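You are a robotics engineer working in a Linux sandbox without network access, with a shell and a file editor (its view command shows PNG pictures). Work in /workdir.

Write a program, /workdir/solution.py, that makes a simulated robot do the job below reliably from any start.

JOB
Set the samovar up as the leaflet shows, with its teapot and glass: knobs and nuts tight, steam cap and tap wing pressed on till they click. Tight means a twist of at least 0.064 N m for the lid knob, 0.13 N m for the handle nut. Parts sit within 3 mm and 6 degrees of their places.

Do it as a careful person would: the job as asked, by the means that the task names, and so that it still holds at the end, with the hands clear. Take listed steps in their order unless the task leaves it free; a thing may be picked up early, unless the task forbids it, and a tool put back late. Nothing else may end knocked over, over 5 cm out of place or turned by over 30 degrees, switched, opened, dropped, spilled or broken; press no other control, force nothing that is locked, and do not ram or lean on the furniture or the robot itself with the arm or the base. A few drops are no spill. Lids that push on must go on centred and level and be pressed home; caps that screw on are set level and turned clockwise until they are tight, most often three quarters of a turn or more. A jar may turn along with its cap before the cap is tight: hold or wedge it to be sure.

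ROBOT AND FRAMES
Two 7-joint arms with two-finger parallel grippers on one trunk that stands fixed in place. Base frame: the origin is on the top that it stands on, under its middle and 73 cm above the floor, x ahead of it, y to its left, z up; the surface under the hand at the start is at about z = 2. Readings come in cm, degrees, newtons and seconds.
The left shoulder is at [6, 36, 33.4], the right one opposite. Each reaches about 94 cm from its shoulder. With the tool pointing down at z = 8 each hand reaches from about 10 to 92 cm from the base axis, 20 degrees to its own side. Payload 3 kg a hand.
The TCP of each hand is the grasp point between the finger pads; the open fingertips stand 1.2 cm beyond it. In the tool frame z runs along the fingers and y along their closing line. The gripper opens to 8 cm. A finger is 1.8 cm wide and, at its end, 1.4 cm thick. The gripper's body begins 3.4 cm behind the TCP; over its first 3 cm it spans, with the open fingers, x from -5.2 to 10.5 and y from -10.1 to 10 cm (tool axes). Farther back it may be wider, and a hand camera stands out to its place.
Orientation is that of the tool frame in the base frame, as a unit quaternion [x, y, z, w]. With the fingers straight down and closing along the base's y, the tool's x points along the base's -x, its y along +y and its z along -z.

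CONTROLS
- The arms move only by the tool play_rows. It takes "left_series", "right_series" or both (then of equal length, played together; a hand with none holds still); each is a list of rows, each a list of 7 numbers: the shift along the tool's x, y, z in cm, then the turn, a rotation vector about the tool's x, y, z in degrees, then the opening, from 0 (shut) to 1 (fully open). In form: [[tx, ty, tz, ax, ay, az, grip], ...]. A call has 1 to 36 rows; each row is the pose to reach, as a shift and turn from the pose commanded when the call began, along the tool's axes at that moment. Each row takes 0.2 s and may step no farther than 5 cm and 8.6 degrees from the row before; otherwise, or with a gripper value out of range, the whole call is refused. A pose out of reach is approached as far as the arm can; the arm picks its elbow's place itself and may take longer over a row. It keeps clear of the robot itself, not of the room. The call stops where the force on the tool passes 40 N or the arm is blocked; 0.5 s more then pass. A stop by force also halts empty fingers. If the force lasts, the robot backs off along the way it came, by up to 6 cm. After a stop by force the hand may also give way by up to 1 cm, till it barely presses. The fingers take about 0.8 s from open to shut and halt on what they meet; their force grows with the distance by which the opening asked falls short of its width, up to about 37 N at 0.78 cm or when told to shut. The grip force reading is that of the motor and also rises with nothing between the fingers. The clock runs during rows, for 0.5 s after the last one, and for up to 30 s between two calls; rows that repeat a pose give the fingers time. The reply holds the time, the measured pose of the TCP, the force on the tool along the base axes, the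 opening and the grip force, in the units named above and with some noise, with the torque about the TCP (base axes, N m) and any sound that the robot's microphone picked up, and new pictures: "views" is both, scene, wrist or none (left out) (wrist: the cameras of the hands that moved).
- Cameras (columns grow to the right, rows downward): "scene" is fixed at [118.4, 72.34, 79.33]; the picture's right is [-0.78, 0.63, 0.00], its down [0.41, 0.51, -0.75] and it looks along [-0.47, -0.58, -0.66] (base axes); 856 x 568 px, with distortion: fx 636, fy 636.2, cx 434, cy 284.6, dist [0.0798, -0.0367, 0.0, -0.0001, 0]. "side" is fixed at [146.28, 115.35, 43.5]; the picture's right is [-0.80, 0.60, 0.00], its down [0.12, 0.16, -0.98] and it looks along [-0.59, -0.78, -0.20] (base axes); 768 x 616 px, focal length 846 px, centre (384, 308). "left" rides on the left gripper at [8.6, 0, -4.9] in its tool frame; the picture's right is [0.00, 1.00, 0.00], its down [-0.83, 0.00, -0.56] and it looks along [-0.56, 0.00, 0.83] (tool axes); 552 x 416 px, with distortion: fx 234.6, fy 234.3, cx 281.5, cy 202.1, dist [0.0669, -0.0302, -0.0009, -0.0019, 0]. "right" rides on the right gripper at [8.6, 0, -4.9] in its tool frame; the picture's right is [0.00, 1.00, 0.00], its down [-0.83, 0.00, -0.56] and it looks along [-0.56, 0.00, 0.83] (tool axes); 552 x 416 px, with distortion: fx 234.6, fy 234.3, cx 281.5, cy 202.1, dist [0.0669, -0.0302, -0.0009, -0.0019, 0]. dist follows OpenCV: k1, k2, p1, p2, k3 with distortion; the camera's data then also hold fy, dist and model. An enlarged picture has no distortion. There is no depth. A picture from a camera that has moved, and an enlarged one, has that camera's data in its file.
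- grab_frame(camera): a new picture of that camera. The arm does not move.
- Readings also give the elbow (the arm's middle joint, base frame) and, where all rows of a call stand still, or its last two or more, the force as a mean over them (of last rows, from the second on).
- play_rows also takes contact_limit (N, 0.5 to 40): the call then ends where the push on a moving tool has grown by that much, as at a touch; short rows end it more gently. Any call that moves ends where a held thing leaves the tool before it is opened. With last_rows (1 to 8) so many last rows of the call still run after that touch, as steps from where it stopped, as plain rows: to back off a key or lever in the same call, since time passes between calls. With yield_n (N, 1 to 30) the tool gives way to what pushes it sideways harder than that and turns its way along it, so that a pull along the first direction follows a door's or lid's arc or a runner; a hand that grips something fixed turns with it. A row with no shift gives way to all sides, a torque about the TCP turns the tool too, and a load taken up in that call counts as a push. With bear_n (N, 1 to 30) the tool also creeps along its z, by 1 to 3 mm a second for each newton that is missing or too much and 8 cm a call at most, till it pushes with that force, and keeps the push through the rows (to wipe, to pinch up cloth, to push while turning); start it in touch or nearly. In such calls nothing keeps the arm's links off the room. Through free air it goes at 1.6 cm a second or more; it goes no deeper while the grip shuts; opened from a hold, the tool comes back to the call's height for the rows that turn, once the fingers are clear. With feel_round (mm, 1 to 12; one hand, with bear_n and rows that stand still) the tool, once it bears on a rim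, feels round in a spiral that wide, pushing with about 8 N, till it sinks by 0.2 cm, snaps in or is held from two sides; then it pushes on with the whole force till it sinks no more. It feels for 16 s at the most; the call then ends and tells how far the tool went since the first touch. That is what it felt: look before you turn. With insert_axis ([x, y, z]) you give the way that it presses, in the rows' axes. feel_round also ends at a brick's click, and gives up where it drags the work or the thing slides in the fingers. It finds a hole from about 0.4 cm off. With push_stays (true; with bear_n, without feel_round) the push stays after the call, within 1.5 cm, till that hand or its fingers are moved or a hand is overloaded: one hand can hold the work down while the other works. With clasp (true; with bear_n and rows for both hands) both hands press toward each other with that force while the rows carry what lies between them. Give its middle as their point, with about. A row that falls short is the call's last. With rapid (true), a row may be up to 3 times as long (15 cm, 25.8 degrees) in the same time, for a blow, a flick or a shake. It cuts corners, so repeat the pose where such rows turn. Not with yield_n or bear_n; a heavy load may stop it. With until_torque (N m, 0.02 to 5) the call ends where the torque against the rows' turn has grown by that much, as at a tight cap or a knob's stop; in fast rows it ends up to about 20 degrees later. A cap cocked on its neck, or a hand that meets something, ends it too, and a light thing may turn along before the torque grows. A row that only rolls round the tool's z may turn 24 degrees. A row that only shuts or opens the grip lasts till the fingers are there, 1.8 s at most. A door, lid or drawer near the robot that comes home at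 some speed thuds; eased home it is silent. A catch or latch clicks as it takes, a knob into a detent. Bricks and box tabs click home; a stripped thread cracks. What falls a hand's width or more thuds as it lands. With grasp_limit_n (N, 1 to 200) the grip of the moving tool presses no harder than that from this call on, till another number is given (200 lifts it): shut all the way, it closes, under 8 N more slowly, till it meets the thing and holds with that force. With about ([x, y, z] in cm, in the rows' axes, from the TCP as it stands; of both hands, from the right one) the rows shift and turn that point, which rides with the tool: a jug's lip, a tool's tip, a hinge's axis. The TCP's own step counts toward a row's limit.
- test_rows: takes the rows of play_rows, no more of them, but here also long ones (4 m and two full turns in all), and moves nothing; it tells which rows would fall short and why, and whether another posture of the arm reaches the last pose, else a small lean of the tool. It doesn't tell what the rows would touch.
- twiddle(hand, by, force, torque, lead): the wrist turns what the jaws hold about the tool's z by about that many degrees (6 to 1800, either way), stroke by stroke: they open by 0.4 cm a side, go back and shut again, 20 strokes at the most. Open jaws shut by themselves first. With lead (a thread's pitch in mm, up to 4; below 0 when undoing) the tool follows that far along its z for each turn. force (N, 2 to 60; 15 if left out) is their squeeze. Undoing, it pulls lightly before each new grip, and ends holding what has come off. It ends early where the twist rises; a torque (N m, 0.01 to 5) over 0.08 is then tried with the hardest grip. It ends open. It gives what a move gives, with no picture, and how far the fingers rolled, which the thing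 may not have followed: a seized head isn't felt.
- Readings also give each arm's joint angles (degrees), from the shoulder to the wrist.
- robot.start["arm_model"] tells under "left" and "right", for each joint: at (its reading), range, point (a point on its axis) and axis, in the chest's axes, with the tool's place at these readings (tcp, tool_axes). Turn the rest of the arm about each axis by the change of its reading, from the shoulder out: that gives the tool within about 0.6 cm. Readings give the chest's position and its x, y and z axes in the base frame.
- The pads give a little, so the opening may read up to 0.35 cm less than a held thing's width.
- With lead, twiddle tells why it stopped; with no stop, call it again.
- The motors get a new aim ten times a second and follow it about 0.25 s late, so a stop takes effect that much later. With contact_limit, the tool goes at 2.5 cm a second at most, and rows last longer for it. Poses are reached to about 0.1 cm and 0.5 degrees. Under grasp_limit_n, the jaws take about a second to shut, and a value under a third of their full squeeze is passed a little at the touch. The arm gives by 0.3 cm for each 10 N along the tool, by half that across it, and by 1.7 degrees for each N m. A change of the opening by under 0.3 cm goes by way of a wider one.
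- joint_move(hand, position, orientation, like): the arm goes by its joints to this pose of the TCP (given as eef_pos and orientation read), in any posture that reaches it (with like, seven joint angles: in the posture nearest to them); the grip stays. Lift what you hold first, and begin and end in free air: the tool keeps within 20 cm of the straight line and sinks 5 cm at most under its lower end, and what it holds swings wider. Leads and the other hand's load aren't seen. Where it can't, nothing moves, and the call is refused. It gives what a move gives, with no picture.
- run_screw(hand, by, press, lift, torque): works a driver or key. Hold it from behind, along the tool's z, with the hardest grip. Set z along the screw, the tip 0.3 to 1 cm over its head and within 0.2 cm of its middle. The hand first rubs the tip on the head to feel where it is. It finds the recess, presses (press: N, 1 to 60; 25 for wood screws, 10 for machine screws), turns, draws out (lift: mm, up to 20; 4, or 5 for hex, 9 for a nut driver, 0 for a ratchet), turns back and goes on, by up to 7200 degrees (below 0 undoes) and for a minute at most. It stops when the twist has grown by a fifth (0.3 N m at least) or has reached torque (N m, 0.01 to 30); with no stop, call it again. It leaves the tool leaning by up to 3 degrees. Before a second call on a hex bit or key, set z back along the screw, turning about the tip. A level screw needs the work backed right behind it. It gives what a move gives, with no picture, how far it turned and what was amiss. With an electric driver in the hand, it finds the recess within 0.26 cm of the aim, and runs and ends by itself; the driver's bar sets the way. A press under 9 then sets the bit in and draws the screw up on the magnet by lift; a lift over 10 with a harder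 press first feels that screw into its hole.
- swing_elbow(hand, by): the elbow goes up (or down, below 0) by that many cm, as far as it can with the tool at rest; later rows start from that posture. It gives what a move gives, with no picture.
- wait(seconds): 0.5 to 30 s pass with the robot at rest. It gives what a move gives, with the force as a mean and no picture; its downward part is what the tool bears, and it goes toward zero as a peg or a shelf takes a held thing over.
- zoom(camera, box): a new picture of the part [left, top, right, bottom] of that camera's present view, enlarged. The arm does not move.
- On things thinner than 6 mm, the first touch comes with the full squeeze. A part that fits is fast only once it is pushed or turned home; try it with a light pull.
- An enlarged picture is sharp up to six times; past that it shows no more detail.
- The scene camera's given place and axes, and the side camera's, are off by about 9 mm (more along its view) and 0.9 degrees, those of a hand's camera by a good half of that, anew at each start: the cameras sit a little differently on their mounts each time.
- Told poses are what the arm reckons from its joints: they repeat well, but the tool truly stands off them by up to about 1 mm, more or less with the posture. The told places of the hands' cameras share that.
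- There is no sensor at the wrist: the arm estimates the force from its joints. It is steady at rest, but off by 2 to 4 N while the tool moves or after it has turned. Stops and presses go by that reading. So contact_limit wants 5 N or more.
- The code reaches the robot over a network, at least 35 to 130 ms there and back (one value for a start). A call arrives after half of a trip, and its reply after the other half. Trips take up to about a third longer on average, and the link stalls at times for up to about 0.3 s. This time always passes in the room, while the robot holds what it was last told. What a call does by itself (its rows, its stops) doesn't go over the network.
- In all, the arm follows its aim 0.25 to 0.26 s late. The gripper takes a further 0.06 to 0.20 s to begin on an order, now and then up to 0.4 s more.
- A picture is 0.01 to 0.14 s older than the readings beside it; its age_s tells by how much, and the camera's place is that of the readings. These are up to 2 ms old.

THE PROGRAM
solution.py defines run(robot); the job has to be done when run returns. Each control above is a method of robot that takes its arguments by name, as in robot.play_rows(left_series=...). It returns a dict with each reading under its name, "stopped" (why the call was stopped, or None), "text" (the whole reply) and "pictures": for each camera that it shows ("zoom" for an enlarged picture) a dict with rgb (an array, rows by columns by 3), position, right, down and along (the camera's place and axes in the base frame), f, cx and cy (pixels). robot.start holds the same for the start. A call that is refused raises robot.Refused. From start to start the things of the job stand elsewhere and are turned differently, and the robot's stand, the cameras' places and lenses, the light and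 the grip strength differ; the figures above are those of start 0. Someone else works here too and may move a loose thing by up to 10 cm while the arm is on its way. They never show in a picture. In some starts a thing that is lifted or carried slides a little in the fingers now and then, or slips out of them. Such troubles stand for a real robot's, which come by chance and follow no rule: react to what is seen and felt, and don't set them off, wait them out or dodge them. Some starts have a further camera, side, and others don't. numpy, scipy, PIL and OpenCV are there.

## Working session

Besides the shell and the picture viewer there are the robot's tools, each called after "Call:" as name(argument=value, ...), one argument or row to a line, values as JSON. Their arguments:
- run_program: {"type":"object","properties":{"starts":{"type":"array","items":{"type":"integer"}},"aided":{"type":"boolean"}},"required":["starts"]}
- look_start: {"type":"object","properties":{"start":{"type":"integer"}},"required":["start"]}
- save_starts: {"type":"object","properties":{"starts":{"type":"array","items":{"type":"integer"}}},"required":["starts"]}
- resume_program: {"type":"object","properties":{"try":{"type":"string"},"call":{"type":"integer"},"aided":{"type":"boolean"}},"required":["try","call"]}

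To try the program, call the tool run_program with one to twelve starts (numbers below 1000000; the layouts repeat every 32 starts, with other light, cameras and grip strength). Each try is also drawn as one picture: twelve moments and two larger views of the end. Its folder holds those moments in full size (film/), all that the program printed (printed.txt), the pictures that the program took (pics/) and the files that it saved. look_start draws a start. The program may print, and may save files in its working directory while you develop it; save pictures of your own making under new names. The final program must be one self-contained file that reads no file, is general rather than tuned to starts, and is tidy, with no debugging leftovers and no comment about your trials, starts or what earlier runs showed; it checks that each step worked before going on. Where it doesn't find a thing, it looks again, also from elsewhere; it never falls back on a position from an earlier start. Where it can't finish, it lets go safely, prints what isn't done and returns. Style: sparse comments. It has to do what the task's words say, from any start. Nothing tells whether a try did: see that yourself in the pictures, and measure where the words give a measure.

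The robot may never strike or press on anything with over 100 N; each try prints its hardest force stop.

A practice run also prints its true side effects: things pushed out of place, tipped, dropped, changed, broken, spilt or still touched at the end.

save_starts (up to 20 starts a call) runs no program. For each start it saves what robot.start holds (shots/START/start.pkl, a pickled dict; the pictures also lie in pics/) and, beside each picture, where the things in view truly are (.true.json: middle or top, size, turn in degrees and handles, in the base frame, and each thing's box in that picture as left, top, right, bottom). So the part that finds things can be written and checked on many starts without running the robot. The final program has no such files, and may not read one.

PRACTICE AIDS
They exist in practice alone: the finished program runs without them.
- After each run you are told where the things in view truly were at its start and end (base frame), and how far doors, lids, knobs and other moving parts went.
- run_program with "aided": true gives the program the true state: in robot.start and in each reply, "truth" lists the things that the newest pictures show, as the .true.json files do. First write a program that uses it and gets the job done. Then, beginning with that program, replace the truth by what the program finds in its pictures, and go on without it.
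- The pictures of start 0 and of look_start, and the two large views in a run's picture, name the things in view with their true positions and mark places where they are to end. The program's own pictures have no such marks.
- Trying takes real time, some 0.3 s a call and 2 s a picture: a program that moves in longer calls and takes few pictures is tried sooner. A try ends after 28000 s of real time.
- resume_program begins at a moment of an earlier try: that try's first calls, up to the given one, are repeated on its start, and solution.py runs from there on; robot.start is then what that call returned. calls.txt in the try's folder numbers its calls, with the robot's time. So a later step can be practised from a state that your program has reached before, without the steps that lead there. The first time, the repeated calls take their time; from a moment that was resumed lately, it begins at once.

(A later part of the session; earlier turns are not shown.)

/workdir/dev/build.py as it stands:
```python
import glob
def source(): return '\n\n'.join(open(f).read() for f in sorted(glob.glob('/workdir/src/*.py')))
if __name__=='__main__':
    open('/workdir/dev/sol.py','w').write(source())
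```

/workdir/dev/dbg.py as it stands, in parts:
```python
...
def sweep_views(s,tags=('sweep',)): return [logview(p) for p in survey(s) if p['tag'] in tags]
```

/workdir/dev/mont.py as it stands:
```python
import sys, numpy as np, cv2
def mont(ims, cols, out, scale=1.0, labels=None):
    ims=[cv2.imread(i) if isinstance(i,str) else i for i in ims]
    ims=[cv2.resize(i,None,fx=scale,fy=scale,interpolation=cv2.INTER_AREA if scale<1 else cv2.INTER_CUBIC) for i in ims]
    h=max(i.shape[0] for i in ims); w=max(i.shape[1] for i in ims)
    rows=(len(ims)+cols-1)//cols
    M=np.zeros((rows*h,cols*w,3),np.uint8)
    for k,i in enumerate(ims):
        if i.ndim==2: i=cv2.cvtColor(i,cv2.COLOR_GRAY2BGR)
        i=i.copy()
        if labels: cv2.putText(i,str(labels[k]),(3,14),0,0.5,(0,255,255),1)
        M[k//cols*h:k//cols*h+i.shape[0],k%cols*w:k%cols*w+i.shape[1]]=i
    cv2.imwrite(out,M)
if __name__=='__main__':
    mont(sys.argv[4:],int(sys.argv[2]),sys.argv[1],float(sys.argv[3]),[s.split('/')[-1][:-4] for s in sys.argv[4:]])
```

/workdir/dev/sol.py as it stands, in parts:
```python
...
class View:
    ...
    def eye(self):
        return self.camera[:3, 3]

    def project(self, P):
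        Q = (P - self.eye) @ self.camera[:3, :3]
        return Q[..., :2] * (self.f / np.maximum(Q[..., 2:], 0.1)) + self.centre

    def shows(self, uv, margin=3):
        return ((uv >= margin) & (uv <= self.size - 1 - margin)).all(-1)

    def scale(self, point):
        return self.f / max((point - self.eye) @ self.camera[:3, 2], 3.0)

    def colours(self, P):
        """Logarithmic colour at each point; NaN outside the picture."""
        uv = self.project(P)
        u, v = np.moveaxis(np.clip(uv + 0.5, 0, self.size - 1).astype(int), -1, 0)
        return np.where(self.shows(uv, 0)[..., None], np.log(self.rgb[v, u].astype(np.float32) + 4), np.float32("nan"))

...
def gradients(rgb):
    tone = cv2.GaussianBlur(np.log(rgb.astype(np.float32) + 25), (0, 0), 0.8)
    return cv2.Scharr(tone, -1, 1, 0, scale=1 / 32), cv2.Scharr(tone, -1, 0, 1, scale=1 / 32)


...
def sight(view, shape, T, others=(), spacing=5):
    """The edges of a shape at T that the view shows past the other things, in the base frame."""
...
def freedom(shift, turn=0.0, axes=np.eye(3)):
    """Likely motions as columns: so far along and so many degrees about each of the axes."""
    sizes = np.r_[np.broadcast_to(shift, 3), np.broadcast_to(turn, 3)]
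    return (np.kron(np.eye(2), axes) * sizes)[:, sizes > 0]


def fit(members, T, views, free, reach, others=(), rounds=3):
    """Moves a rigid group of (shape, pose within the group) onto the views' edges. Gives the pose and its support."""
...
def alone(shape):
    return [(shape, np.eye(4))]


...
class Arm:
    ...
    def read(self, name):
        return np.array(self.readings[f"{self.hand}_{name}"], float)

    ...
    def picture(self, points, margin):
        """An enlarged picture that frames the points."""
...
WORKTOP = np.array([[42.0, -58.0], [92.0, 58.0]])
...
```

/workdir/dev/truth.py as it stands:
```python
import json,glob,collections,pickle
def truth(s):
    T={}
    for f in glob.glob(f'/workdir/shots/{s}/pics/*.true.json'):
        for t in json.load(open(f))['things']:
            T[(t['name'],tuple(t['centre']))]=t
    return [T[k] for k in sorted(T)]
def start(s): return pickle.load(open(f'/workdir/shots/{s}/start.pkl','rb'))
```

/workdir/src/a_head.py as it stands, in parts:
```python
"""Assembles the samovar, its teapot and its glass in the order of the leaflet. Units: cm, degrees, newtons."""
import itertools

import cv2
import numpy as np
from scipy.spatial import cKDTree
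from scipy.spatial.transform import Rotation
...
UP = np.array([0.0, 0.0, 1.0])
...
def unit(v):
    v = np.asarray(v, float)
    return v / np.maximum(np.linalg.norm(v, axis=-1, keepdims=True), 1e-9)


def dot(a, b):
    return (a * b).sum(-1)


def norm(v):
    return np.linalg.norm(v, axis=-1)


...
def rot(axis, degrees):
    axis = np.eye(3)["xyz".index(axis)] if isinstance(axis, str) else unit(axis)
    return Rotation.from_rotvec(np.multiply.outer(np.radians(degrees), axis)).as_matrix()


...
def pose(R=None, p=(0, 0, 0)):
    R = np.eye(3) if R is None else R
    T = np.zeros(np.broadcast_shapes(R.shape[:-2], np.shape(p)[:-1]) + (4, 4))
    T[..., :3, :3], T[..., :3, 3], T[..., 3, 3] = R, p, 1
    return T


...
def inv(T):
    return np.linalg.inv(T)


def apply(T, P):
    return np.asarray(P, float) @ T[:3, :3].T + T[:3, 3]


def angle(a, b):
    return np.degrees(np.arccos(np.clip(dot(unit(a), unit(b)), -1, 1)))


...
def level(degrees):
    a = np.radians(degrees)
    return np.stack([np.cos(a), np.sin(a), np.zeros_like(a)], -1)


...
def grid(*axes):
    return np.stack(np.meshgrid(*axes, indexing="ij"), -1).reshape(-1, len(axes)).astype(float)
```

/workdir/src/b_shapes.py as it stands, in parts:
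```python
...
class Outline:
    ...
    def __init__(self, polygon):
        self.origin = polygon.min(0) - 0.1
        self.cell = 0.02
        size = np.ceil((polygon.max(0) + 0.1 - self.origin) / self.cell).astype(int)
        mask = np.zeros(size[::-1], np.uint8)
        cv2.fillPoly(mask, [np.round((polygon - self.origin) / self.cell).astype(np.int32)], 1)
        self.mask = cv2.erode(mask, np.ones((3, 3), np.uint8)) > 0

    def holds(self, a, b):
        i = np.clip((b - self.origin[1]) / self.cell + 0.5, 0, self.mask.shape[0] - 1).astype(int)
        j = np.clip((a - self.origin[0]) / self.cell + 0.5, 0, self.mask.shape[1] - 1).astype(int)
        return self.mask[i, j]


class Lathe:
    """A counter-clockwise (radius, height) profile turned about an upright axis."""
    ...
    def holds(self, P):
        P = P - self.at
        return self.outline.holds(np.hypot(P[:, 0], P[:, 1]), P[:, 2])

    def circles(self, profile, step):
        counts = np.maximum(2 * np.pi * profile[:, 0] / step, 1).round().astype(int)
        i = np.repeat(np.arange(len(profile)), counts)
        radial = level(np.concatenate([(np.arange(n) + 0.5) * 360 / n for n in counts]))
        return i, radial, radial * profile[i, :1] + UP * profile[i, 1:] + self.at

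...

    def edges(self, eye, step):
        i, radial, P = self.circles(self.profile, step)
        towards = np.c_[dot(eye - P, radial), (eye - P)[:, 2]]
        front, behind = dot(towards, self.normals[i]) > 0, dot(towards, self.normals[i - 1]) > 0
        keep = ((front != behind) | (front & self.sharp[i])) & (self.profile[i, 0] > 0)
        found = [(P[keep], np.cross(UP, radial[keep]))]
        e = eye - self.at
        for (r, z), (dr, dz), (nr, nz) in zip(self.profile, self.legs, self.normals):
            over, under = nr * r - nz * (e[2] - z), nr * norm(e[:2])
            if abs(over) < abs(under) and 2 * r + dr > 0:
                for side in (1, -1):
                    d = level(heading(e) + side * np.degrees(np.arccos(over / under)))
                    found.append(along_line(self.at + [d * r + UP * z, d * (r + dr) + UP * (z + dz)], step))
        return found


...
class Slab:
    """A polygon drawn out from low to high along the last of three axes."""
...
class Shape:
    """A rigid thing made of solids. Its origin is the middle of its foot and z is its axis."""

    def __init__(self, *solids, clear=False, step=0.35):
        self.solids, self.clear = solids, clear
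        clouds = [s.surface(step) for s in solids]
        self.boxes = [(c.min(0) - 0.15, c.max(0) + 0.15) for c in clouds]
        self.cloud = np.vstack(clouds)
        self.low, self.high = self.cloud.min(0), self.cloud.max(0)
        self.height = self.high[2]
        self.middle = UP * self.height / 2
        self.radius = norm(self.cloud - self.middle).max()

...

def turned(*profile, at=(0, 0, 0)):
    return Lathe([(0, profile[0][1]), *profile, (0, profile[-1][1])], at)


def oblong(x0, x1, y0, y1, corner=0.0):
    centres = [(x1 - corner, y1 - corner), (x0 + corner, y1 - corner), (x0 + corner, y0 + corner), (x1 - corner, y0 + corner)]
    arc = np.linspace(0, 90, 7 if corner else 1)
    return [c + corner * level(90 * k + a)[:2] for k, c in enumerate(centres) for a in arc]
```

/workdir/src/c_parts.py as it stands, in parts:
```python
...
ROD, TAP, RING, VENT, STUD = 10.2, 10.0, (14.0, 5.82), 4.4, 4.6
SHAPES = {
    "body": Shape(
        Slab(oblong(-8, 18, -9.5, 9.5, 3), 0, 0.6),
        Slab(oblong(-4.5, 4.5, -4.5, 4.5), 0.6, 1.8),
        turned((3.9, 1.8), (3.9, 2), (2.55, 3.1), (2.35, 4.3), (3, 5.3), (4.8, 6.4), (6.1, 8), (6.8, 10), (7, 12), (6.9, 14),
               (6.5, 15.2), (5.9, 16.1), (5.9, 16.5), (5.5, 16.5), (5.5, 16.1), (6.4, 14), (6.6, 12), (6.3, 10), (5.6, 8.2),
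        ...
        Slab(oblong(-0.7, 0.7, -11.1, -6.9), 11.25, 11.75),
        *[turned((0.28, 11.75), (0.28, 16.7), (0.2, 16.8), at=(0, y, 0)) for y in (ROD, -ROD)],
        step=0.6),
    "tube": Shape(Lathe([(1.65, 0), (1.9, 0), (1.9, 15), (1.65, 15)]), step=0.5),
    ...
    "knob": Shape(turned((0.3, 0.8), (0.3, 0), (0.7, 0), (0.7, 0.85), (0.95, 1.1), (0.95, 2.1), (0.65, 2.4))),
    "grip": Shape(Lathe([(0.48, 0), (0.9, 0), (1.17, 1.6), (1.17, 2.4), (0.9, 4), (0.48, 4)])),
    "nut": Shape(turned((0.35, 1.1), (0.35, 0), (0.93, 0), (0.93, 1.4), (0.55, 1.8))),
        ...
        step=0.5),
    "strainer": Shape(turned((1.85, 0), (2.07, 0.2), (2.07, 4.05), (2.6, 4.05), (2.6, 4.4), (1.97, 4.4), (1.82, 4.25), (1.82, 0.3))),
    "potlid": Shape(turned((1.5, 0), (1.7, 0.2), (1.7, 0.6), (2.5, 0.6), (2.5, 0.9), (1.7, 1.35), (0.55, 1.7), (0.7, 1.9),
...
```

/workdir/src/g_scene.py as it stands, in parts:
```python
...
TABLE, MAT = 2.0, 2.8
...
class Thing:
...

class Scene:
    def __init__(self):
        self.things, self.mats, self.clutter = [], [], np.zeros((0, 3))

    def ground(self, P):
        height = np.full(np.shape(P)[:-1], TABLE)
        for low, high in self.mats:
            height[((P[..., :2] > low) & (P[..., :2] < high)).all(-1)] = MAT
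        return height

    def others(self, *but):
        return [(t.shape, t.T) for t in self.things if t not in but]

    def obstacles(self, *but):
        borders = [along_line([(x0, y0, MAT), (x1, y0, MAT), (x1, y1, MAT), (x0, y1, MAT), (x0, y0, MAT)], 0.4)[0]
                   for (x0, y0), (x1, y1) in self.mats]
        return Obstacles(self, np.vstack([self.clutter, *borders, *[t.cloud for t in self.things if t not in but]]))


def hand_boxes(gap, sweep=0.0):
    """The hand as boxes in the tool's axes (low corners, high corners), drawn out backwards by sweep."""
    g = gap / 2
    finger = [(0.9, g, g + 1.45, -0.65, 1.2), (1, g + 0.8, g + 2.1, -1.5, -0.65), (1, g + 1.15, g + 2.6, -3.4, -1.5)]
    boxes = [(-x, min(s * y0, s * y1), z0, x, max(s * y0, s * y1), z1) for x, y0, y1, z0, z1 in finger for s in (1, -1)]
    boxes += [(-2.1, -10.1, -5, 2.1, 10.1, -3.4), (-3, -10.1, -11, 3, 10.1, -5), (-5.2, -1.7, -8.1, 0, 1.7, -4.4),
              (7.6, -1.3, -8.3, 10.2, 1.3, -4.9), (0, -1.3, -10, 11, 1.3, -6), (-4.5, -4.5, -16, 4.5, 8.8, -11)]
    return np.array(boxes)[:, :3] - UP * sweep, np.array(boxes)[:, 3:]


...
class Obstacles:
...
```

```bash
cd /workdir && python - <<'E'
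import re
p='src/b_shapes.py'; s=open(p).read()
s=s.replace('''    def __init__(self, *solids, clear=False, step=0.35):
        self.solids, self.clear = solids, clear
''','''    def __init__(self, *solids, clear=False, step=0.35):
        self.solids, self.clear = solids, clear
        self.core = tuple(s for s in solids if isinstance(s, Lathe) and not s.at.any())
        self.trim = tuple(s for s in solids if s not in self.core)
''')
s=s.replace('''    def edges(self, eye, step):
        """Points on the outline and creases that the eye sees, and the direction of the edge at each."""
        P, D = map(np.vstack, zip(*[e for s in self.solids for e in s.edges(eye, step)]))''','''    def edges(self, eye, step, solids=None):
        """Points on the outline and creases that the eye sees, and the direction of the edge at each."""
        P, D = map(np.vstack, zip(*[e for s in solids or self.solids for e in s.edges(eye, step)]))''')
s=s.replace('''def turned(''','''class Deck(Shape):
    """A shape whose first solid is a flat sheet that other things can stand on."""

    def __init__(self, *solids):
        super().__init__(*solids, step=0.6)
        self.sheet = solids[0]
        self.cloud = self.cloud[~self.covers(self.cloud, -0.1) | (self.cloud[:, 2] > self.sheet.high + 0.01)]

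    def covers(self, P, margin=0.0):
        low, high = self.sheet.polygon.min(0) - margin, self.sheet.polygon.max(0) + margin
        x, y = P[..., 0], P[..., 1]
        return (x > low[0]) & (x < high[0]) & (y > low[1]) & (y < high[1]) & (margin > 0 or self.sheet.outline.holds(x, y))


def turned(''')
s=s.replace("self.cell = 0.02","self.cell = 0.02")
open(p,'w').write(s)
p='src/c_parts.py'; s=open(p).read()
s=s.replace('''    "body": Shape(
''','''    "peg mat": Deck(
        Slab(oblong(-16, 16, -10.5, 10.5), 0, 0.8),
        turned((1.5, 0.8), (1.5, 2), at=(2.6, -5.9, 0)),
        *[turned((0.2, 0.8), (0.2, 1.6), at=(6.8, y, 0)) for y in (1.2, 7)]),
    "cup mat": Deck(
        Slab(oblong(-16, 16, -10.5, 10.5), 0, 0.8),
        Lathe([(0.65, 0.8), (1, 0.8), (1, 3), (0.65, 3)], (5.1, -7.3, 0))),
    "body": Deck(
''').replace('''for y in (ROD, -ROD)],
        step=0.6),''','''for y in (ROD, -ROD)]),''').replace("(0.9, 4), (0.48, 4)]))","(0.9, 4), (0.48, 4)]))")
open(p,'w').write(s)
p='src/g_scene.py'; s=open(p).read()
a=s.index('class Scene'); b=s.index('def hand_boxes')
s=s[:a]+'''class Scene:
    def __init__(self):
        self.things, self.clutter = [], np.zeros((0, 3))

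    def named(self, name):
        return [t for t in self.things if t.name == name]

    def ground(self, P):
        height = np.full(np.shape(P)[:-1], TABLE)
        for thing in self.things:
            if isinstance(thing.shape, Deck):
                height[thing.shape.covers(apply(inv(thing.T), P))] = TABLE + thing.shape.sheet.high
        return height

    def others(self, *but):
        return [(t.shape, t.T) for t in self.things if t not in but]

    def obstacles(self, *but):
        return Obstacles(self, np.vstack([self.clutter, *[t.cloud for t in self.things if t not in but]]))


'''+s[b:]
open(p,'w').write(s)
p='src/a_head.py'; s=open(p).read()
s=s.replace("import itertools\n","import functools\nimport itertools\n").replace("from scipy.spatial import cKDTree","from scipy.spatial import ConvexHull, cKDTree")
open(p,'w').write(s)
E
cat > src/i_find.py <<'E'
# ---------------------------------------------------------------- finding things

KIT = {"body": 1, "teapot": 1, "lid": 1, "tube": 1, "crown": 1, "potlid": 1, "strainer": 1, "holder": 1, "glass": 1,
       "grip": 2, "wing": 1, "spindle": 1, "knob": 2, "nut": 2, "cap": 1}
REDNESS, WARMTH = np.float32([1, -2, 1]), np.float32([1, 0, -1])


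def middle_value(stack):
    """The median along the first axis, leaving out NaN."""
    stack = np.sort(stack, 0)
    return np.take_along_axis(stack, np.isfinite(stack).sum(0, keepdims=True) // 2, 0)[0]


@functools.lru_cache(None)
def template(shape, solids, direction):
    P, D = shape.edges(shape.middle + 42 * unit(direction), shape.radius / 9, solids)
    some = np.linspace(0, len(P) - 1, min(len(P), 40)).astype(int)
    return P[some] - shape.middle, D[some]


class EdgeMap:
    """How much better than by chance a view bears out an edge of each direction at each spot."""

    def __init__(self, view, point):
        self.view = view
        shrink = min(1.0, 11 / view.scale(point))
        gx, gy = gradients(cv2.resize(view.rgb, None, fx=shrink, fy=shrink, interpolation=cv2.INTER_AREA))
        a, b = dot(gx, gx) - dot(gy, gy), 2 * dot(gx, gy)
        slope, normal = np.sqrt(np.hypot(a, b)), np.arctan2(b, a) / 2
        v, u = np.indices(slope.shape, np.float32)
        beside = [cv2.remap(slope, u + s * np.cos(normal), v + s * np.sin(normal), cv2.INTER_LINEAR) for s in (1, -1)]
        ridge = np.where(slope >= np.maximum(*beside), np.maximum(slope - 0.006, 0) / (slope + 0.025), 0)
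        layers = []
        for k in range(8):
            near = cv2.dilate(ridge * (np.abs(np.cos(normal - k * np.pi / 8)) > 0.945), np.ones((3, 3), np.uint8))
            near = cv2.resize(np.maximum(near, 0.6 * cv2.dilate(near, np.ones((3, 3), np.uint8))), None, fx=0.5, fy=0.5)
            layers.append(near - cv2.blur(near, (11, 11)))
        self.layers = (100 * np.stack(layers, -1)).astype(np.int8)
        self.shrink = shrink / 2
        self.open = np.pad(np.ones(np.array(self.layers.shape[:2]) - 2, np.uint8), 1)
        for shape, T in view.fingers:
            self.cover(shape, T)

    def cells(self, P):
        uv = (self.view.project(P) + 0.5) * self.shrink
        u, v = (np.clip(uv[..., k], 0, self.open.shape[1 - k] - 1).astype(np.int32) for k in (0, 1))
        return v, u

    def cover(self, shape, T):
        """Takes a known thing out of the picture."""
        for solid, hull in zip(shape.solids, shape.hulls):
            outline = cv2.convexHull((self.view.project(apply(T, hull)) * self.shrink).round().astype(np.int32))
            if solid is not getattr(shape, "sheet", None):
                cv2.fillConvexPoly(self.open, outline, 0)
            cv2.polylines(self.open, [outline], True, 0, 2)
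        self.layers *= self.open[..., None].view(np.int8)

    def busy(self, P):
        near = cv2.dilate((self.layers.max(-1) > 22).astype(np.uint8), cv2.getStructuringElement(cv2.MORPH_ELLIPSE, (21, 21)))
        cells = self.cells(P)
        return near[cells] * self.open[cells], self.open[cells]

    def agreement(self, shape, solids, R, middles):
        """For the shape's middle at each place: the evidence for its outline, and how much of that is in sight."""
        sums = np.zeros((2, len(middles)))
        inside = np.flatnonzero(self.view.shows(self.view.project(middles), -20))
        directions = np.round(4 * unit(self.view.eye - middles[inside]) @ R).astype(int)
        _, firsts, group = np.unique(directions @ [81, 9, 1], return_index=True, return_inverse=True)
        for k, first in enumerate(firsts):
            P, D = (A @ R.T for A in template(shape, solids, tuple(directions[first])))
            some = inside[group == k]
            run = self.view.project(middles[some[0]] + P + 0.01 * D) - self.view.project(middles[some[0]] + P)
            layer = np.round(np.arctan2(run[:, 0], -run[:, 1]) * 8 / np.pi).astype(int) % 8
            v, u = self.cells(middles[some, None] + P)
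            sums[:, some] = self.layers[v, u, layer].sum(1) / 100, self.open[v, u].sum(1)
        return sums / 40


def leanings(tilts, step):
    return [rot(level(turn), tilt) for tilt in tilts for turn in np.arange(0.0, 360, step)]


class Finder:
    """Searches views of a part of the table for the things that the scene lacks."""

    def __init__(self, scene, views, low, high):
        self.scene, self.views = scene, views
        self.spots = grid(np.arange(low[0], high[0], 0.35), np.arange(low[1], high[1], 0.35), [TABLE + 1.5])
        self.maps = [EdgeMap(v, v.eye + v.camera[:3, 2] * (TABLE - v.eye[2]) / min(v.camera[2, 2], -0.3)) for v in views]
        for thing in scene.things:
            self.cover(thing)

    def cover(self, thing):
        for edges in self.maps:
            edges.cover(thing.shape, thing.T)
        busy, seen = np.sum([edges.busy(self.spots) for edges in self.maps], 0)
        self.spots = self.spots[busy > 0.45 * seen]

    def score(self, shape, solids, R, middles):
        evidence, seen = sum(edges.agreement(shape, solids, R, middles) for edges in self.maps)
        return evidence / (seen + 0.6)

    def resting(self, shape, R):
        """The shape's middle where it would rest over each spot."""
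        P = (shape.cloud - shape.middle) @ R.T
        feet = P[np.unique((P @ (0.12 * level(np.arange(0, 360, 45.0)) - UP).T).argmax(0))]
        if isinstance(shape, Deck):
            return self.spots * [1, 1, 0] + UP * TABLE + shape.middle
        return np.c_[self.spots[:, :2], (self.scene.ground(self.spots[:, None] + feet) - feet[:, 2]).max(1)]

    def guesses(self, name, attitudes, count):
        shape, found = SHAPES[name], []
        solids = shape.solids if name == "wing" else shape.core
        for R, spin in itertools.product(attitudes, range(0, 180, 30 if name == "wing" else 180)):
            R = R @ rot("z", spin)
            middles = self.resting(shape, R)
            scores = self.score(shape, solids, R, middles)
            for _ in range(min(count, len(scores))):
                i = scores.argmax()
                found.append((scores[i], R, middles[i]))
                scores[norm(middles - middles[i]) < 1.5] = -1
        kept = []
        for score, R, middle in sorted(found, key=lambda f: -f[0]):
            if len(kept) < count and not any(norm(middle - m) < 1.5 and angle(R[:, 2], S[:, 2]) < 40 for _, S, m in kept):
                kept.append((score, R, middle))
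        return [(score, pose(R, middle - R @ shape.middle)) for score, R, middle in kept]

    def spun(self, shape, T):
        turns = rot("z", np.arange(0, 360, min(6, 35 / shape.radius)))
        middle = apply(T, [shape.middle])
        return T @ pose(max(turns, key=lambda R: self.score(shape, shape.trim, T[:3, :3] @ R, middle)[0]))

    def showing(self, thing):
        """For each place that was looked from, the view that shows the most of the thing."""
        cloud, best = thing.cloud[::7], {}
        for share, view in sorted(((m.open[m.cells(cloud)].mean(), m.view) for m in self.maps), key=lambda s: s[0]):
            if share > 0.35:
                best[tuple(view.eye.round())] = view
        return list(best.values())
E
python - <<'E'
p='/workdir/src/b_shapes.py'; s=open(p).read()
s=s.replace("        self.cloud = np.vstack(clouds)\n","        self.hulls = [c[ConvexHull(c).vertices] for c in clouds]\n        self.cloud = np.vstack(clouds)\n")
open(p,'w').write(s)
p='/workdir/dev/dbg.py'; s=open(p).read()
s="import os; os.environ['OMP_NUM_THREADS']=os.environ['OPENBLAS_NUM_THREADS']='1'\n"+s+'''cv2.setNumThreads(1)
NAMES={'fire tube':'tube','glass holder':'holder','handle grip':'grip','handle nut':'nut','lid knob':'knob','samovar body':'body','samovar crown':'crown','samovar lid':'lid','small teapot':'teapot','small teapot lid':'potlid','tap spindle':'spindle','tea strainer':'strainer','waisted tea glass':'glass'}
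def true_near(s,t):
    m=apply(t.T,t.shape.middle+np.array([{'body':5,'holder':1.05}.get(t.name,0),0,0]))
    q=min(truth(s%32),key=lambda q:norm(q['centre']-m)); return NAMES[q['name']],norm(q['centre']-m),q
'''
open(p,'w').write(s)
E
cd dev; cat > d1.py <<'E'
from dbg import *
M=pickle.load(open('mats.pkl','rb'))
for s in map(int,sys.argv[1:]):
    V=sweep_views(s); S=Scene(); t0=time.time()
    for n,(cx,cy,w,h,a) in zip(('peg mat','cup mat'),M[s]):
        T,sup=fit(alone(SHAPES[n]),pose(rot('z',a),(cx,cy,2)),V,freedom([.3,.3,0],[0,0,1]),.8); S.things.append(Thing(n,T))
    F=Finder(S,V,*WORKTOP); print('start',s,len(F.spots),round(time.time()-t0,1))
    for name,c in KIT.items():
        t0=time.time(); G=F.guesses(name,[np.eye(3)],c+2); t1=time.time(); out=[]
        for sc,T in G[:1 if name=='body' else 9]:
            t=Thing(name,T)
            if t.shape.trim: t.T=F.spun(t.shape,T)
            vs=F.showing(t); t.T,sup=fit(alone(t.shape),t.T,vs,freedom([.2,.2,.25],[1,1,1] if name=='body' else [5,5,4 if t.shape.trim else 0]),.7,S.others())
            C=np.concatenate([v.colours(t.cloud) for v in vs] or [np.zeros((1,3))])
            out.append((sup,sc,t,len(vs),middle_value(C@REDNESS),middle_value(C@WARMTH),middle_value(C.mean(1))))
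        print(name,len(F.spots),'%.1f %.1f'%(t1-t0,time.time()-t1),' | '.join('%.2f %.2f v%d t%d %s %.1f (%.1f %.1f %.1f)'%(sc,sup,nv,t.tilt,*true_near(s,t)[:2],a,b,c_) for sup,sc,t,nv,a,b,c_ in out))
        for o in out[:c]:
            n,d,_=true_near(s,o[2])
            if n==name and d<1 or name in('wing',) and d>2: S.things.append(o[2]); F.cover(o[2])
E
python d1.py 24 2
```

```text
Traceback (most recent call last):
  File "/workdir/dev/d1.py", line 1, in <module>
    from dbg import *
  File "/workdir/dev/dbg.py", line 3, in <module>
    import build; exec(compile(build.source(),'/workdir/dev/sol.py','exec')); open('/workdir/dev/sol.py','w').write(build.source())
                  ~~~~^^^^^^^^^^^^^^^^^^^^^^^^^^^^^^^^^^^^^^^^^^^^^^^^^^^^^^
  File "/workdir/dev/sol.py", line 278, in <module>
        turned((0.4, 1.2), (0.4, 1.77), (0.25, 1.9), at=(VENT, 0, 0)),
               ^^^^^^^^^^^^^^^^^^^^^^^^^^^^^^^^^^^^^^^^^^^^^^^^^^^^^^^
  File "/workdir/dev/sol.py", line 252, in __init__
  File "/workdir/dev/sol.py", line 216, in __init__
    self.middle = UP * self.height / 2
                    ^^^^^^^^^^^^^
  File "scipy/spatial/_qhull.pyx", line 2492, in scipy.spatial._qhull.ConvexHull.__init__
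  File "scipy/spatial/_qhull.pyx", line 356, in scipy.spatial._qhull._Qhull.__init__
scipy.spatial._qhull.QhullError: QH6013 qhull input error: input is less than 3-dimensional since all points have the same x coordinate  6.8

While executing:  | qhull i Qt
Options selected for Qhull 2020.2.r 2020/08/31:
  run-id 1446119163  incidence  Qtriangulate  _pre-merge  _zero-centrum
  _max-width 0.8  Error-roundoff 8.1e-15  _one-merge 5.7e-14
  _near-inside 2.8e-13  Visible-distance 1.6e-14  U-max-coplanar 1.6e-14
  Width-outside 3.2e-14  _wide-facet 9.7e-14  _maxoutside 6.5e-14
```

```bash
cd /workdir/dev; sed -i 's|profile\[:, 0\] / step, 1).round()|profile[:, 0] / step, 5).round()|' ../src/b_shapes.py; python d1.py 24 2
```

```text
start 24 47039 1.8
body 47039 1.2 2.3 0.15 0.40 v6 t0 body 0.2 (-0.6 1.5 4.1)
teapot 46022 1.0 0.6 0.19 0.53 v4 t0 teapot 0.2 (0.1 -0.8 4.7) | 0.07 0.14 v6 t6 lid 3.2 (-0.6 1.3 3.9) | 0.07 0.13 v3 t0 holder 12.0 (0.0 0.2 5.0)
lid 45679 1.0 0.6 0.17 0.42 v6 t6 lid 0.2 (-0.6 1.3 3.9) | 0.07 0.12 v2 t1 holder 3.8 (-0.0 0.2 5.2) | 0.06 0.13 v2 t4 teapot 24.6 (0.1 -0.1 4.9)
tube 44763 0.8 0.2 0.25 0.46 v6 t0 tube 0.2 (0.1 0.7 3.9) | 0.08 0.16 v4 t1 teapot 17.0 (0.1 -0.3 5.0) | 0.07 0.09 v4 t1 potlid 6.4 (0.6 0.7 4.8)
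crown 44651 1.0 0.2 0.22 0.47 v6 t2 crown 0.2 (-0.7 1.5 4.0) | 0.07 0.12 v4 t0 potlid 1.0 (0.5 0.6 4.7) | 0.07 0.14 v4 t3 teapot 20.5 (0.1 -0.4 4.9)
potlid 44443 1.0 0.2 0.39 0.56 v4 t0 potlid 0.3 (0.0 -0.6 4.7) | 0.09 0.10 v5 t1 nut 1.7 (-0.1 0.5 5.0) | 0.09 0.14 v5 t1 strainer 2.9 (-0.0 0.5 4.5)
strainer 44272 1.0 0.2 0.20 0.45 v5 t1 strainer 0.3 (0.0 0.2 4.5) | 0.08 0.13 v4 t4 teapot 21.8 (0.0 -0.0 4.8) | 0.07 0.21 v3 t2 holder 1.3 (-0.0 0.3 4.9)
holder 44136 0.9 0.4 0.14 0.38 v3 t5 holder 0.4 (-0.0 0.3 4.9) | 0.08 0.16 v3 t0 teapot 22.9 (0.1 -0.2 4.9) | 0.07 0.20 v2 t4 holder 2.7 (-0.0 0.2 5.0)
glass 43885 0.8 0.2 0.08 0.16 v4 t4 teapot 20.5 (0.0 0.1 4.8) | 0.08 0.17 v4 t0 teapot 20.1 (0.1 -0.2 5.0) | 0.07 0.10 v6 t1 nut 17.5 (0.0 0.2 4.7)
grip 43885 0.9 0.3 0.29 0.46 v8 t1 grip 0.2 (0.0 0.6 3.3) | 0.13 0.18 v4 t1 knob 0.9 (0.0 0.5 3.4) | 0.12 0.27 v8 t2 spindle 0.4 (-0.4 1.1 4.3) | 0.11 0.20 v6 t2 nut 1.1 (0.1 1.1 3.6)
wing 43841 5.1 0.6 0.30 0.46 v3 t0 potlid 16.4 (-0.6 1.5 4.4) | 0.13 0.26 v6 t4 nut 1.3 (-0.3 1.2 3.7) | 0.10 0.15 v5 t2 nut 7.1 (-0.0 0.4 4.7)
spindle 43792 1.0 0.2 0.21 0.37 v8 t1 spindle 0.2 (-0.6 1.4 4.1) | 0.14 0.14 v4 t1 knob 1.0 (0.1 0.5 3.3) | 0.10 0.20 v8 t1 knob 1.0 (0.0 0.5 3.9)
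knob 43767 1.0 0.3 0.22 0.36 v8 t0 knob 0.3 (0.0 0.6 3.8) | 0.21 0.35 v4 t0 knob 0.3 (0.1 0.5 3.3) | 0.20 0.31 v6 t3 nut 0.4 (-0.4 1.3 3.8) | 0.18 0.28 v5 t1 nut 0.2 (-0.6 1.3 4.2)
nut 43702 1.0 0.2 0.27 0.44 v6 t0 nut 0.3 (-0.4 1.3 3.8) | 0.20 0.28 v5 t0 nut 7.0 (0.0 0.4 4.6) | 0.20 0.36 v5 t0 nut 0.2 (-0.6 1.3 4.2) | 0.10 0.18 v2 t0 teapot 25.7 (0.0 -0.6 4.9)
cap 43671 1.0 0.2 0.25 0.32 v5 t0 nut 7.0 (0.0 0.3 4.5) | 0.16 0.33 v5 t1 nut 0.2 (-0.6 1.3 4.2) | 0.10 0.17 v4 t0 teapot 13.4 (0.1 -0.6 4.8)
start 2 46717 2.0
body 46717 0.8 2.6 0.16 0.39 v8 t0 body 0.1 (-0.6 1.6 4.0)
teapot 45745 0.9 0.8 0.21 0.41 v6 t0 teapot 0.2 (0.2 -0.7 4.4) | 0.09 0.13 v4 t3 knob 11.4 (-0.6 1.5 3.9) | 0.08 0.18 v4 t3 glass 0.3 (-0.0 0.5 5.2)
lid 45462 0.9 0.7 0.22 0.46 v4 t0 lid 0.2 (-0.6 1.4 3.8) | 0.07 0.12 v6 t3 holder 0.8 (0.6 0.7 4.6) | 0.06 0.11 v4 t1 glass 21.9 (0.1 -0.1 4.7)
tube 44517 0.7 0.1 0.21 0.42 v4 t1 tube 0.1 (0.2 0.9 3.8) | 0.08 0.21 v3 t0 tube 4.6 (0.3 0.6 4.3) | 0.07 0.14 v3 t1 glass 29.9 (0.0 0.2 4.6)
crown 44299 0.8 0.3 0.14 0.45 v6 t10 crown 0.1 (-0.6 1.5 3.9) | 0.08 0.21 v7 t7 strainer 0.4 (0.1 0.4 4.5) | 0.08 0.12 v4 t1 glass 2.0 (-0.0 0.5 5.1)
potlid 44082 0.8 0.2 0.37 0.49 v7 t0 potlid 0.2 (0.1 -0.5 4.7) | 0.13 0.18 v4 t3 glass 2.2 (-0.0 0.5 5.1) | 0.11 0.15 v4 t0 spindle 1.8 (0.0 0.3 4.8)
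strainer 43900 0.8 0.2 0.25 0.47 v6 t1 strainer 0.2 (0.1 0.1 4.6) | 0.11 0.24 v6 t3 holder 1.0 (0.3 0.4 4.4) | 0.08 0.12 v4 t4 glass 1.6 (-0.0 0.5 5.1)
holder 43758 0.8 0.5 0.32 0.43 v6 t1 holder 0.1 (0.2 0.3 4.4) | 0.11 0.16 v4 t0 glass 2.4 (-0.0 0.5 5.1) | 0.08 0.12 v4 t2 spindle 2.0 (0.0 0.3 4.9)
glass 43595 0.8 0.1 0.32 0.52 v4 t0 glass 0.1 (-0.0 0.5 5.1) | 0.08 0.12 v4 t1 teapot 14.5 (0.1 -0.3 4.9) | 0.08 0.14 v2 t0 spindle 13.0 (0.1 0.2 4.9)
grip 43474 0.8 0.2 0.31 0.45 v5 t0 grip 0.2 (0.5 0.9 3.4) | 0.27 0.38 v8 t4 grip 0.1 (0.0 0.7 4.1) | 0.10 0.13 v6 t4 knob 2.6 (0.0 0.6 4.5) | 0.10 0.12 v4 t1 teapot 21.8 (0.1 -0.5 4.7)
wing 43377 4.6 0.5 0.22 0.37 v8 t0 nut 7.3 (-0.5 1.4 4.6) | 0.14 0.30 v2 t0 nut 1.2 (-0.1 0.6 4.5) | 0.14 0.20 v8 t2 nut 1.2 (-0.2 0.6 5.2)
spindle 43340 0.8 0.1 0.32 0.35 v4 t1 spindle 0.1 (-0.5 1.3 4.5) | 0.17 0.25 v5 t1 knob 0.8 (0.3 0.6 3.9) | 0.08 0.17 v2 t0 nut 2.2 (-0.0 0.5 4.8)
knob 43307 0.8 0.2 0.32 0.46 v5 t0 knob 0.2 (0.4 0.7 3.9) | 0.21 0.29 v3 t0 nut 0.5 (-0.4 1.2 4.1) | 0.17 0.27 v5 t0 knob 0.3 (0.1 0.8 3.7) | 0.15 0.21 v7 t0 grip 8.9 (-0.0 0.4 4.9)
nut 43279 0.8 0.2 0.30 0.55 v3 t0 nut 0.4 (-0.4 1.2 4.2) | 0.27 0.34 v8 t1 nut 0.3 (-0.4 1.1 4.7) | 0.21 0.30 v7 t1 grip 8.8 (0.0 0.4 4.9) | 0.20 0.33 v5 t1 knob 0.4 (0.1 0.7 3.7)
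cap 43210 0.8 0.2 0.24 0.35 v7 t0 grip 8.9 (0.0 0.4 4.9) | 0.16 0.28 v5 t1 knob 0.3 (0.1 0.8 3.6) | 0.11 0.18 v4 t0 glass 17.0 (0.1 -0.1 5.1)
```

```bash
cd /workdir/dev; cat > d2.py <<'E'
from dbg import *
xs,ys=np.arange(42,92,.2),np.arange(-58,58,.2); P=grid(xs,ys,[3.5]).reshape(len(xs),len(ys),3)
ims=[]
for s in (24,9,15):
    V=sweep_views(s); F=Finder(Scene(),V,*WORKTOP); A=[];B=[]
    for m in F.maps:
        c=m.cells(P); K=cv2.getStructuringElement(cv2.MORPH_ELLIPSE,(25,25))
        L=np.stack([cv2.dilate(np.maximum(m.layers[...,k],0).astype(np.uint8),K) for k in range(8)],-1)
        A.append(np.where(m.open[c],L.max(-1)[c],np.nan)); B.append(np.where(m.open[c],L.mean(-1)[c],np.nan))
    for X in(A,B): ims.append(cv2.applyColorMap(np.clip(np.nan_to_num(middle_value(X))*4,0,255).astype(np.uint8),cv2.COLORMAP_JET))
m=F.maps[2]; ims.append(cv2.resize(np.clip(m.layers.max(-1).astype(int)*4,0,255).astype(np.uint8),None,fx=1.2,fy=1.2))
mont(ims,2,'../v/a.png')
E
python d2.py
```

```text
(no output)
```

View /workdir/v/a.png

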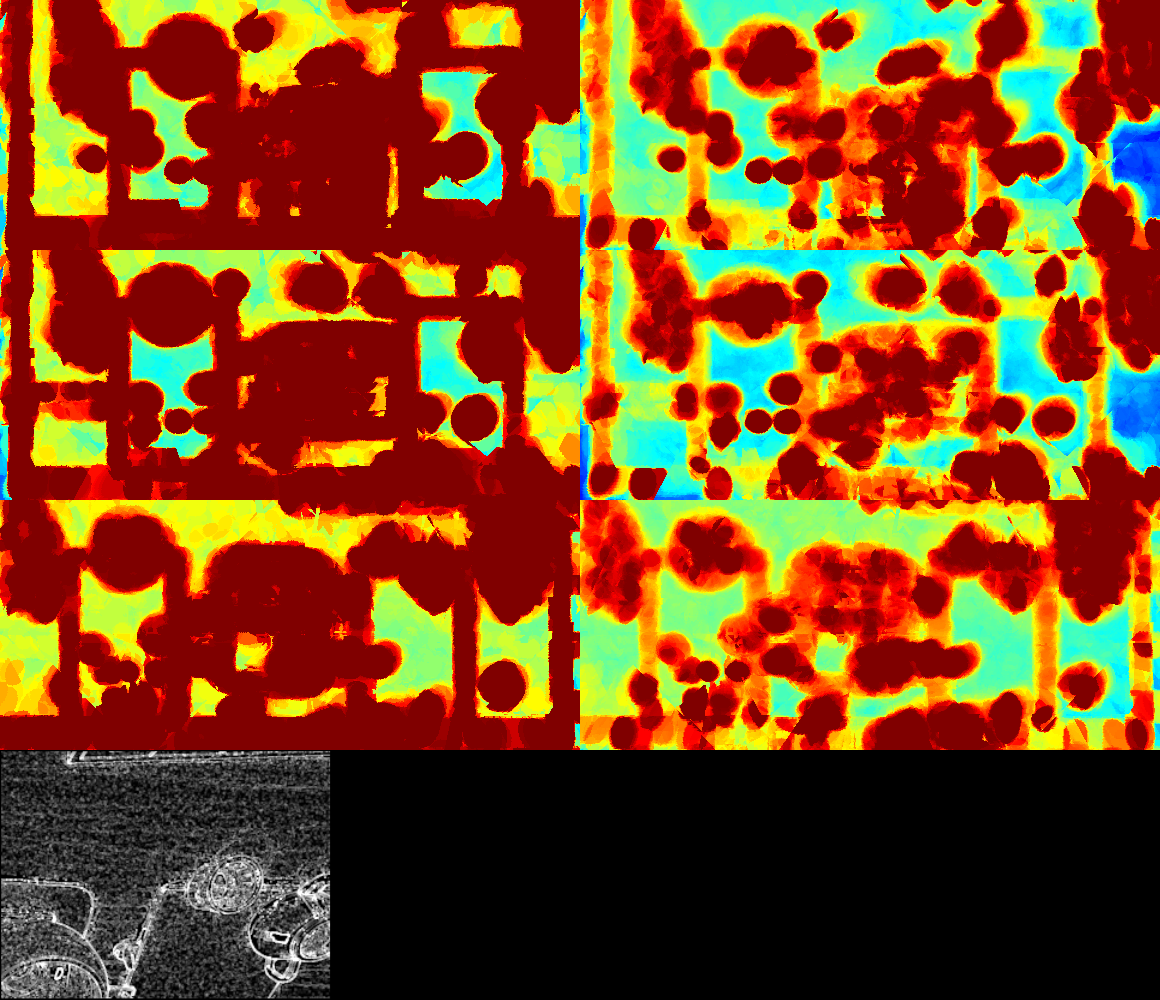

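```bash
cd /workdir && python - <<'E'
p='src/i_find.py'; s=open(p).read()
s=s.replace('''        ridge = np.where(slope >= np.maximum(*beside), np.maximum(slope - 0.006, 0) / (slope + 0.025), 0)
''','''        grain = 0.002 + 2 * float(np.median(slope[::4, ::4]))
        ridge = np.where(slope >= np.maximum(*beside), np.maximum(slope - grain, 0) / (slope + 0.015), 0)
''')
s=s.replace('''        near = cv2.dilate((self.layers.max(-1) > 22).astype(np.uint8), cv2.getStructuringElement(cv2.MORPH_ELLIPSE, (21, 21)))
        cells = self.cells(P)
        return near[cells] * self.open[cells], self.open[cells]
''','''        density = cv2.blur(self.strong * self.open * np.float32(1), (23, 23))
        cells = self.cells(P)
        return (density[cells] > 0.06) * self.open[cells], self.open[cells]
''')
s=s.replace('''        self.shrink = shrink / 2
''','''        self.shrink, self.strong = shrink / 2, self.layers.max(-1) > 28
''')
s=s.replace('busy > 0.45 * seen','busy > 0.55 * seen')
open(p,'w').write(s)
E
cd dev; python d1.py 24 15 | cut -c1-150
```

```text
start 24 27115 1.8
body 27115 0.9 2.4 0.16 0.41 v6 t0 body 0.2 (-0.6 1.5 4.1)
teapot 23477 0.6 0.7 0.20 0.53 v4 t0 teapot 0.2 (0.1 -0.8 4.7) | 0.08 0.14 v6 t6 lid 3.2 (-0.6 1.3 3.9) | 0.07 0.12 v4 t4 potlid 1.7 (0.6 0.8 4.7)
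lid 22523 0.6 0.7 0.18 0.42 v6 t6 lid 0.2 (-0.6 1.3 3.9) | 0.07 0.11 v2 t1 holder 3.8 (-0.1 0.2 5.2) | 0.06 0.15 v4 t5 teapot 22.5 (0.0 -0.1 4.9)
tube 20963 0.4 0.2 0.27 0.46 v6 t0 tube 0.2 (0.1 0.7 3.9) | 0.08 0.16 v4 t1 teapot 17.0 (0.1 -0.3 5.0) | 0.07 0.09 v4 t1 potlid 6.4 (0.6 0.7 4.8)
crown 20364 0.5 0.3 0.22 0.47 v6 t2 crown 0.2 (-0.7 1.5 4.0) | 0.08 0.13 v4 t3 potlid 0.4 (0.2 -0.4 4.7) | 0.07 0.22 v5 t6 strainer 0.5 (0.0 0.3 4.5)
potlid 19684 0.5 0.2 0.41 0.56 v4 t0 potlid 0.3 (0.0 -0.6 4.7) | 0.09 0.10 v5 t1 nut 1.7 (-0.1 0.5 5.0) | 0.09 0.20 v4 t1 teapot 15.0 (0.1 -0.4 5.0)
strainer 19340 0.5 0.2 0.20 0.45 v5 t1 strainer 0.3 (0.0 0.2 4.5) | 0.07 0.20 v3 t0 holder 1.3 (-0.0 0.4 4.9) | 0.07 0.13 v4 t4 teapot 21.8 (0.0 -0.0 
holder 18791 0.4 0.4 0.15 0.38 v3 t5 holder 0.4 (-0.0 0.3 4.9) | 0.08 0.32 v2 t1 holder 1.4 (-0.0 0.3 4.9) | 0.07 0.16 v4 t0 grip 22.3 (-0.5 1.3 3.8)
glass 18453 0.4 0.1 0.07 0.17 v4 t0 teapot 20.1 (0.1 -0.2 5.0) | 0.07 0.17 v2 t0 holder 4.7 (0.0 0.2 4.9) | 0.06 0.17 v2 t1 teapot 23.0 (0.0 0.1 4.9)
grip 18453 0.4 0.3 0.32 0.46 v8 t1 grip 0.2 (0.0 0.6 3.3) | 0.13 0.18 v4 t1 knob 0.9 (0.0 0.5 3.4) | 0.11 0.19 v6 t0 nut 1.3 (0.1 1.1 3.6) | 0.11 0.21
wing 18200 2.1 0.6 0.31 0.46 v3 t0 potlid 16.4 (-0.6 1.5 4.4) | 0.13 0.26 v6 t4 nut 1.3 (-0.3 1.2 3.7) | 0.11 0.25 v6 t3 glass 3.0 (0.0 0.4 4.5)
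spindle 18064 0.4 0.2 0.23 0.37 v8 t1 spindle 0.2 (-0.6 1.4 4.1) | 0.14 0.14 v4 t1 knob 1.0 (0.1 0.5 3.3) | 0.11 0.20 v8 t1 knob 1.0 (0.0 0.5 3.9)
knob 17867 0.4 0.3 0.23 0.36 v8 t0 knob 0.3 (0.0 0.6 3.8) | 0.22 0.35 v4 t0 knob 0.3 (0.1 0.5 3.3) | 0.21 0.31 v6 t3 nut 0.4 (-0.4 1.3 3.8) | 0.19 0.2
nut 17551 0.4 0.2 0.27 0.44 v6 t0 nut 0.3 (-0.4 1.3 3.8) | 0.21 0.36 v5 t0 nut 0.2 (-0.6 1.3 4.2) | 0.18 0.28 v5 t0 nut 7.0 (0.0 0.4 4.6) | 0.09 0.17 
cap 17099 0.3 0.1 0.24 0.32 v5 t0 nut 7.0 (0.0 0.3 4.5) | 0.11 0.17 v4 t0 teapot 13.4 (0.1 -0.6 4.8) | 0.10 0.18 v4 t0 nut 1.4 (-0.1 0.6 4.1)
start 15 27006 1.7
body 27006 0.4 2.7 0.14 0.39 v8 t0 body 0.3 (-0.7 1.6 3.9)
teapot 23587 0.5 0.7 0.18 0.36 v6 t0 teapot 0.2 (0.2 -0.8 4.5) | 0.06 0.09 v4 t3 potlid 1.9 (-0.0 0.4 5.2) | 0.06 0.12 v2 t1 potlid 13.0 (0.0 0.2 5.1)
lid 22749 0.4 0.6 0.19 0.47 v6 t7 lid 0.2 (-0.6 1.3 3.9) | 0.06 0.10 v2 t1 teapot 32.1 (0.0 0.2 4.8) | 0.05 0.13 v4 t1 teapot 12.8 (0.1 -0.0 4.8)
tube 21198 0.4 0.2 0.27 0.53 v5 t0 tube 0.0 (0.1 0.7 3.9) | 0.11 0.23 v6 t1 holder 6.0 (0.0 0.2 4.7) | 0.08 0.22 v5 t0 tube 3.6 (0.2 0.7 4.0)
crown 20391 0.4 0.3 0.10 0.35 v6 t3 crown 0.1 (-0.5 1.5 3.8) | 0.07 0.21 v5 t5 strainer 0.6 (0.1 0.3 4.9) | 0.07 0.19 v6 t2 holder 0.6 (-0.0 0.3 4.9)
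potlid 19783 0.4 0.2 0.26 0.41 v4 t0 potlid 0.3 (0.0 -0.5 4.8) | 0.09 0.20 v6 t2 holder 1.4 (-0.0 0.2 4.8) | 0.08 0.16 v4 t1 potlid 19.7 (0.1 -0.1 4.9
strainer 19354 0.4 0.3 0.10 0.35 v5 t11 strainer 0.4 (0.1 0.2 4.8) | 0.10 0.24 v6 t4 holder 0.9 (0.0 0.2 4.8) | 0.08 0.25 v5 t7 strainer 1.3 (0.1 0.2 
holder 19119 0.4 0.6 0.25 0.39 v6 t3 holder 0.1 (-0.0 0.3 4.8) | 0.08 0.15 v5 t2 glass 2.1 (-0.0 0.5 5.0) | 0.08 0.14 v4 t1 teapot 13.3 (0.1 -0.1 5.0)
glass 18776 0.4 0.2 0.08 0.14 v4 t0 teapot 12.3 (0.1 -0.1 4.9) | 0.08 0.15 v6 t5 glass 2.0 (-0.0 0.5 5.0) | 0.07 0.17 v4 t3 teapot 18.1 (0.1 -0.5 4.9)
grip 18776 0.4 0.2 0.32 0.41 v8 t1 grip 0.1 (0.0 0.7 3.8) | 0.26 0.46 v4 t0 grip 0.2 (0.4 0.8 3.1) | 0.13 0.26 v5 t0 spindle 0.2 (-0.1 1.2 4.2) | 0.10
wing 18341 2.0 0.6 0.17 0.34 v6 t1 crown 11.5 (-0.6 1.5 4.1) | 0.12 0.22 v6 t1 glass 3.4 (-0.0 0.5 4.9) | 0.11 0.21 v5 t2 knob 5.2 (0.2 0.4 4.2)
spindle 18107 0.3 0.2 0.19 0.35 v5 t0 spindle 0.5 (-0.2 1.4 4.2) | 0.13 0.22 v5 t0 knob 0.8 (0.0 0.5 3.8) | 0.07 0.13 v6 t0 glass 4.1 (-0.0 0.5 5.0)
knob 17978 0.3 0.2 0.34 0.40 v5 t0 knob 0.2 (0.0 0.6 3.8) | 0.16 0.25 v4 t1 nut 0.2 (-0.6 1.3 3.9) | 0.16 0.38 v4 t1 knob 0.2 (0.3 0.6 3.6) | 0.15 0.2
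nut 17771 0.3 0.2 0.27 0.37 v5 t1 knob 5.2 (0.2 0.3 4.2) | 0.24 0.36 v4 t0 nut 0.0 (-0.6 1.3 3.9) | 0.16 0.34 v3 t2 nut 0.1 (-0.6 1.3 3.8) | 0.14 0.25
cap 17559 0.3 0.1 0.26 0.45 v5 t0 knob 5.2 (0.1 0.2 4.3) | 0.15 0.29 v3 t0 nut 0.3 (-0.6 1.4 3.7) | 0.14 0.25 v4 t1 knob 0.4 (0.3 0.6 3.6)
```

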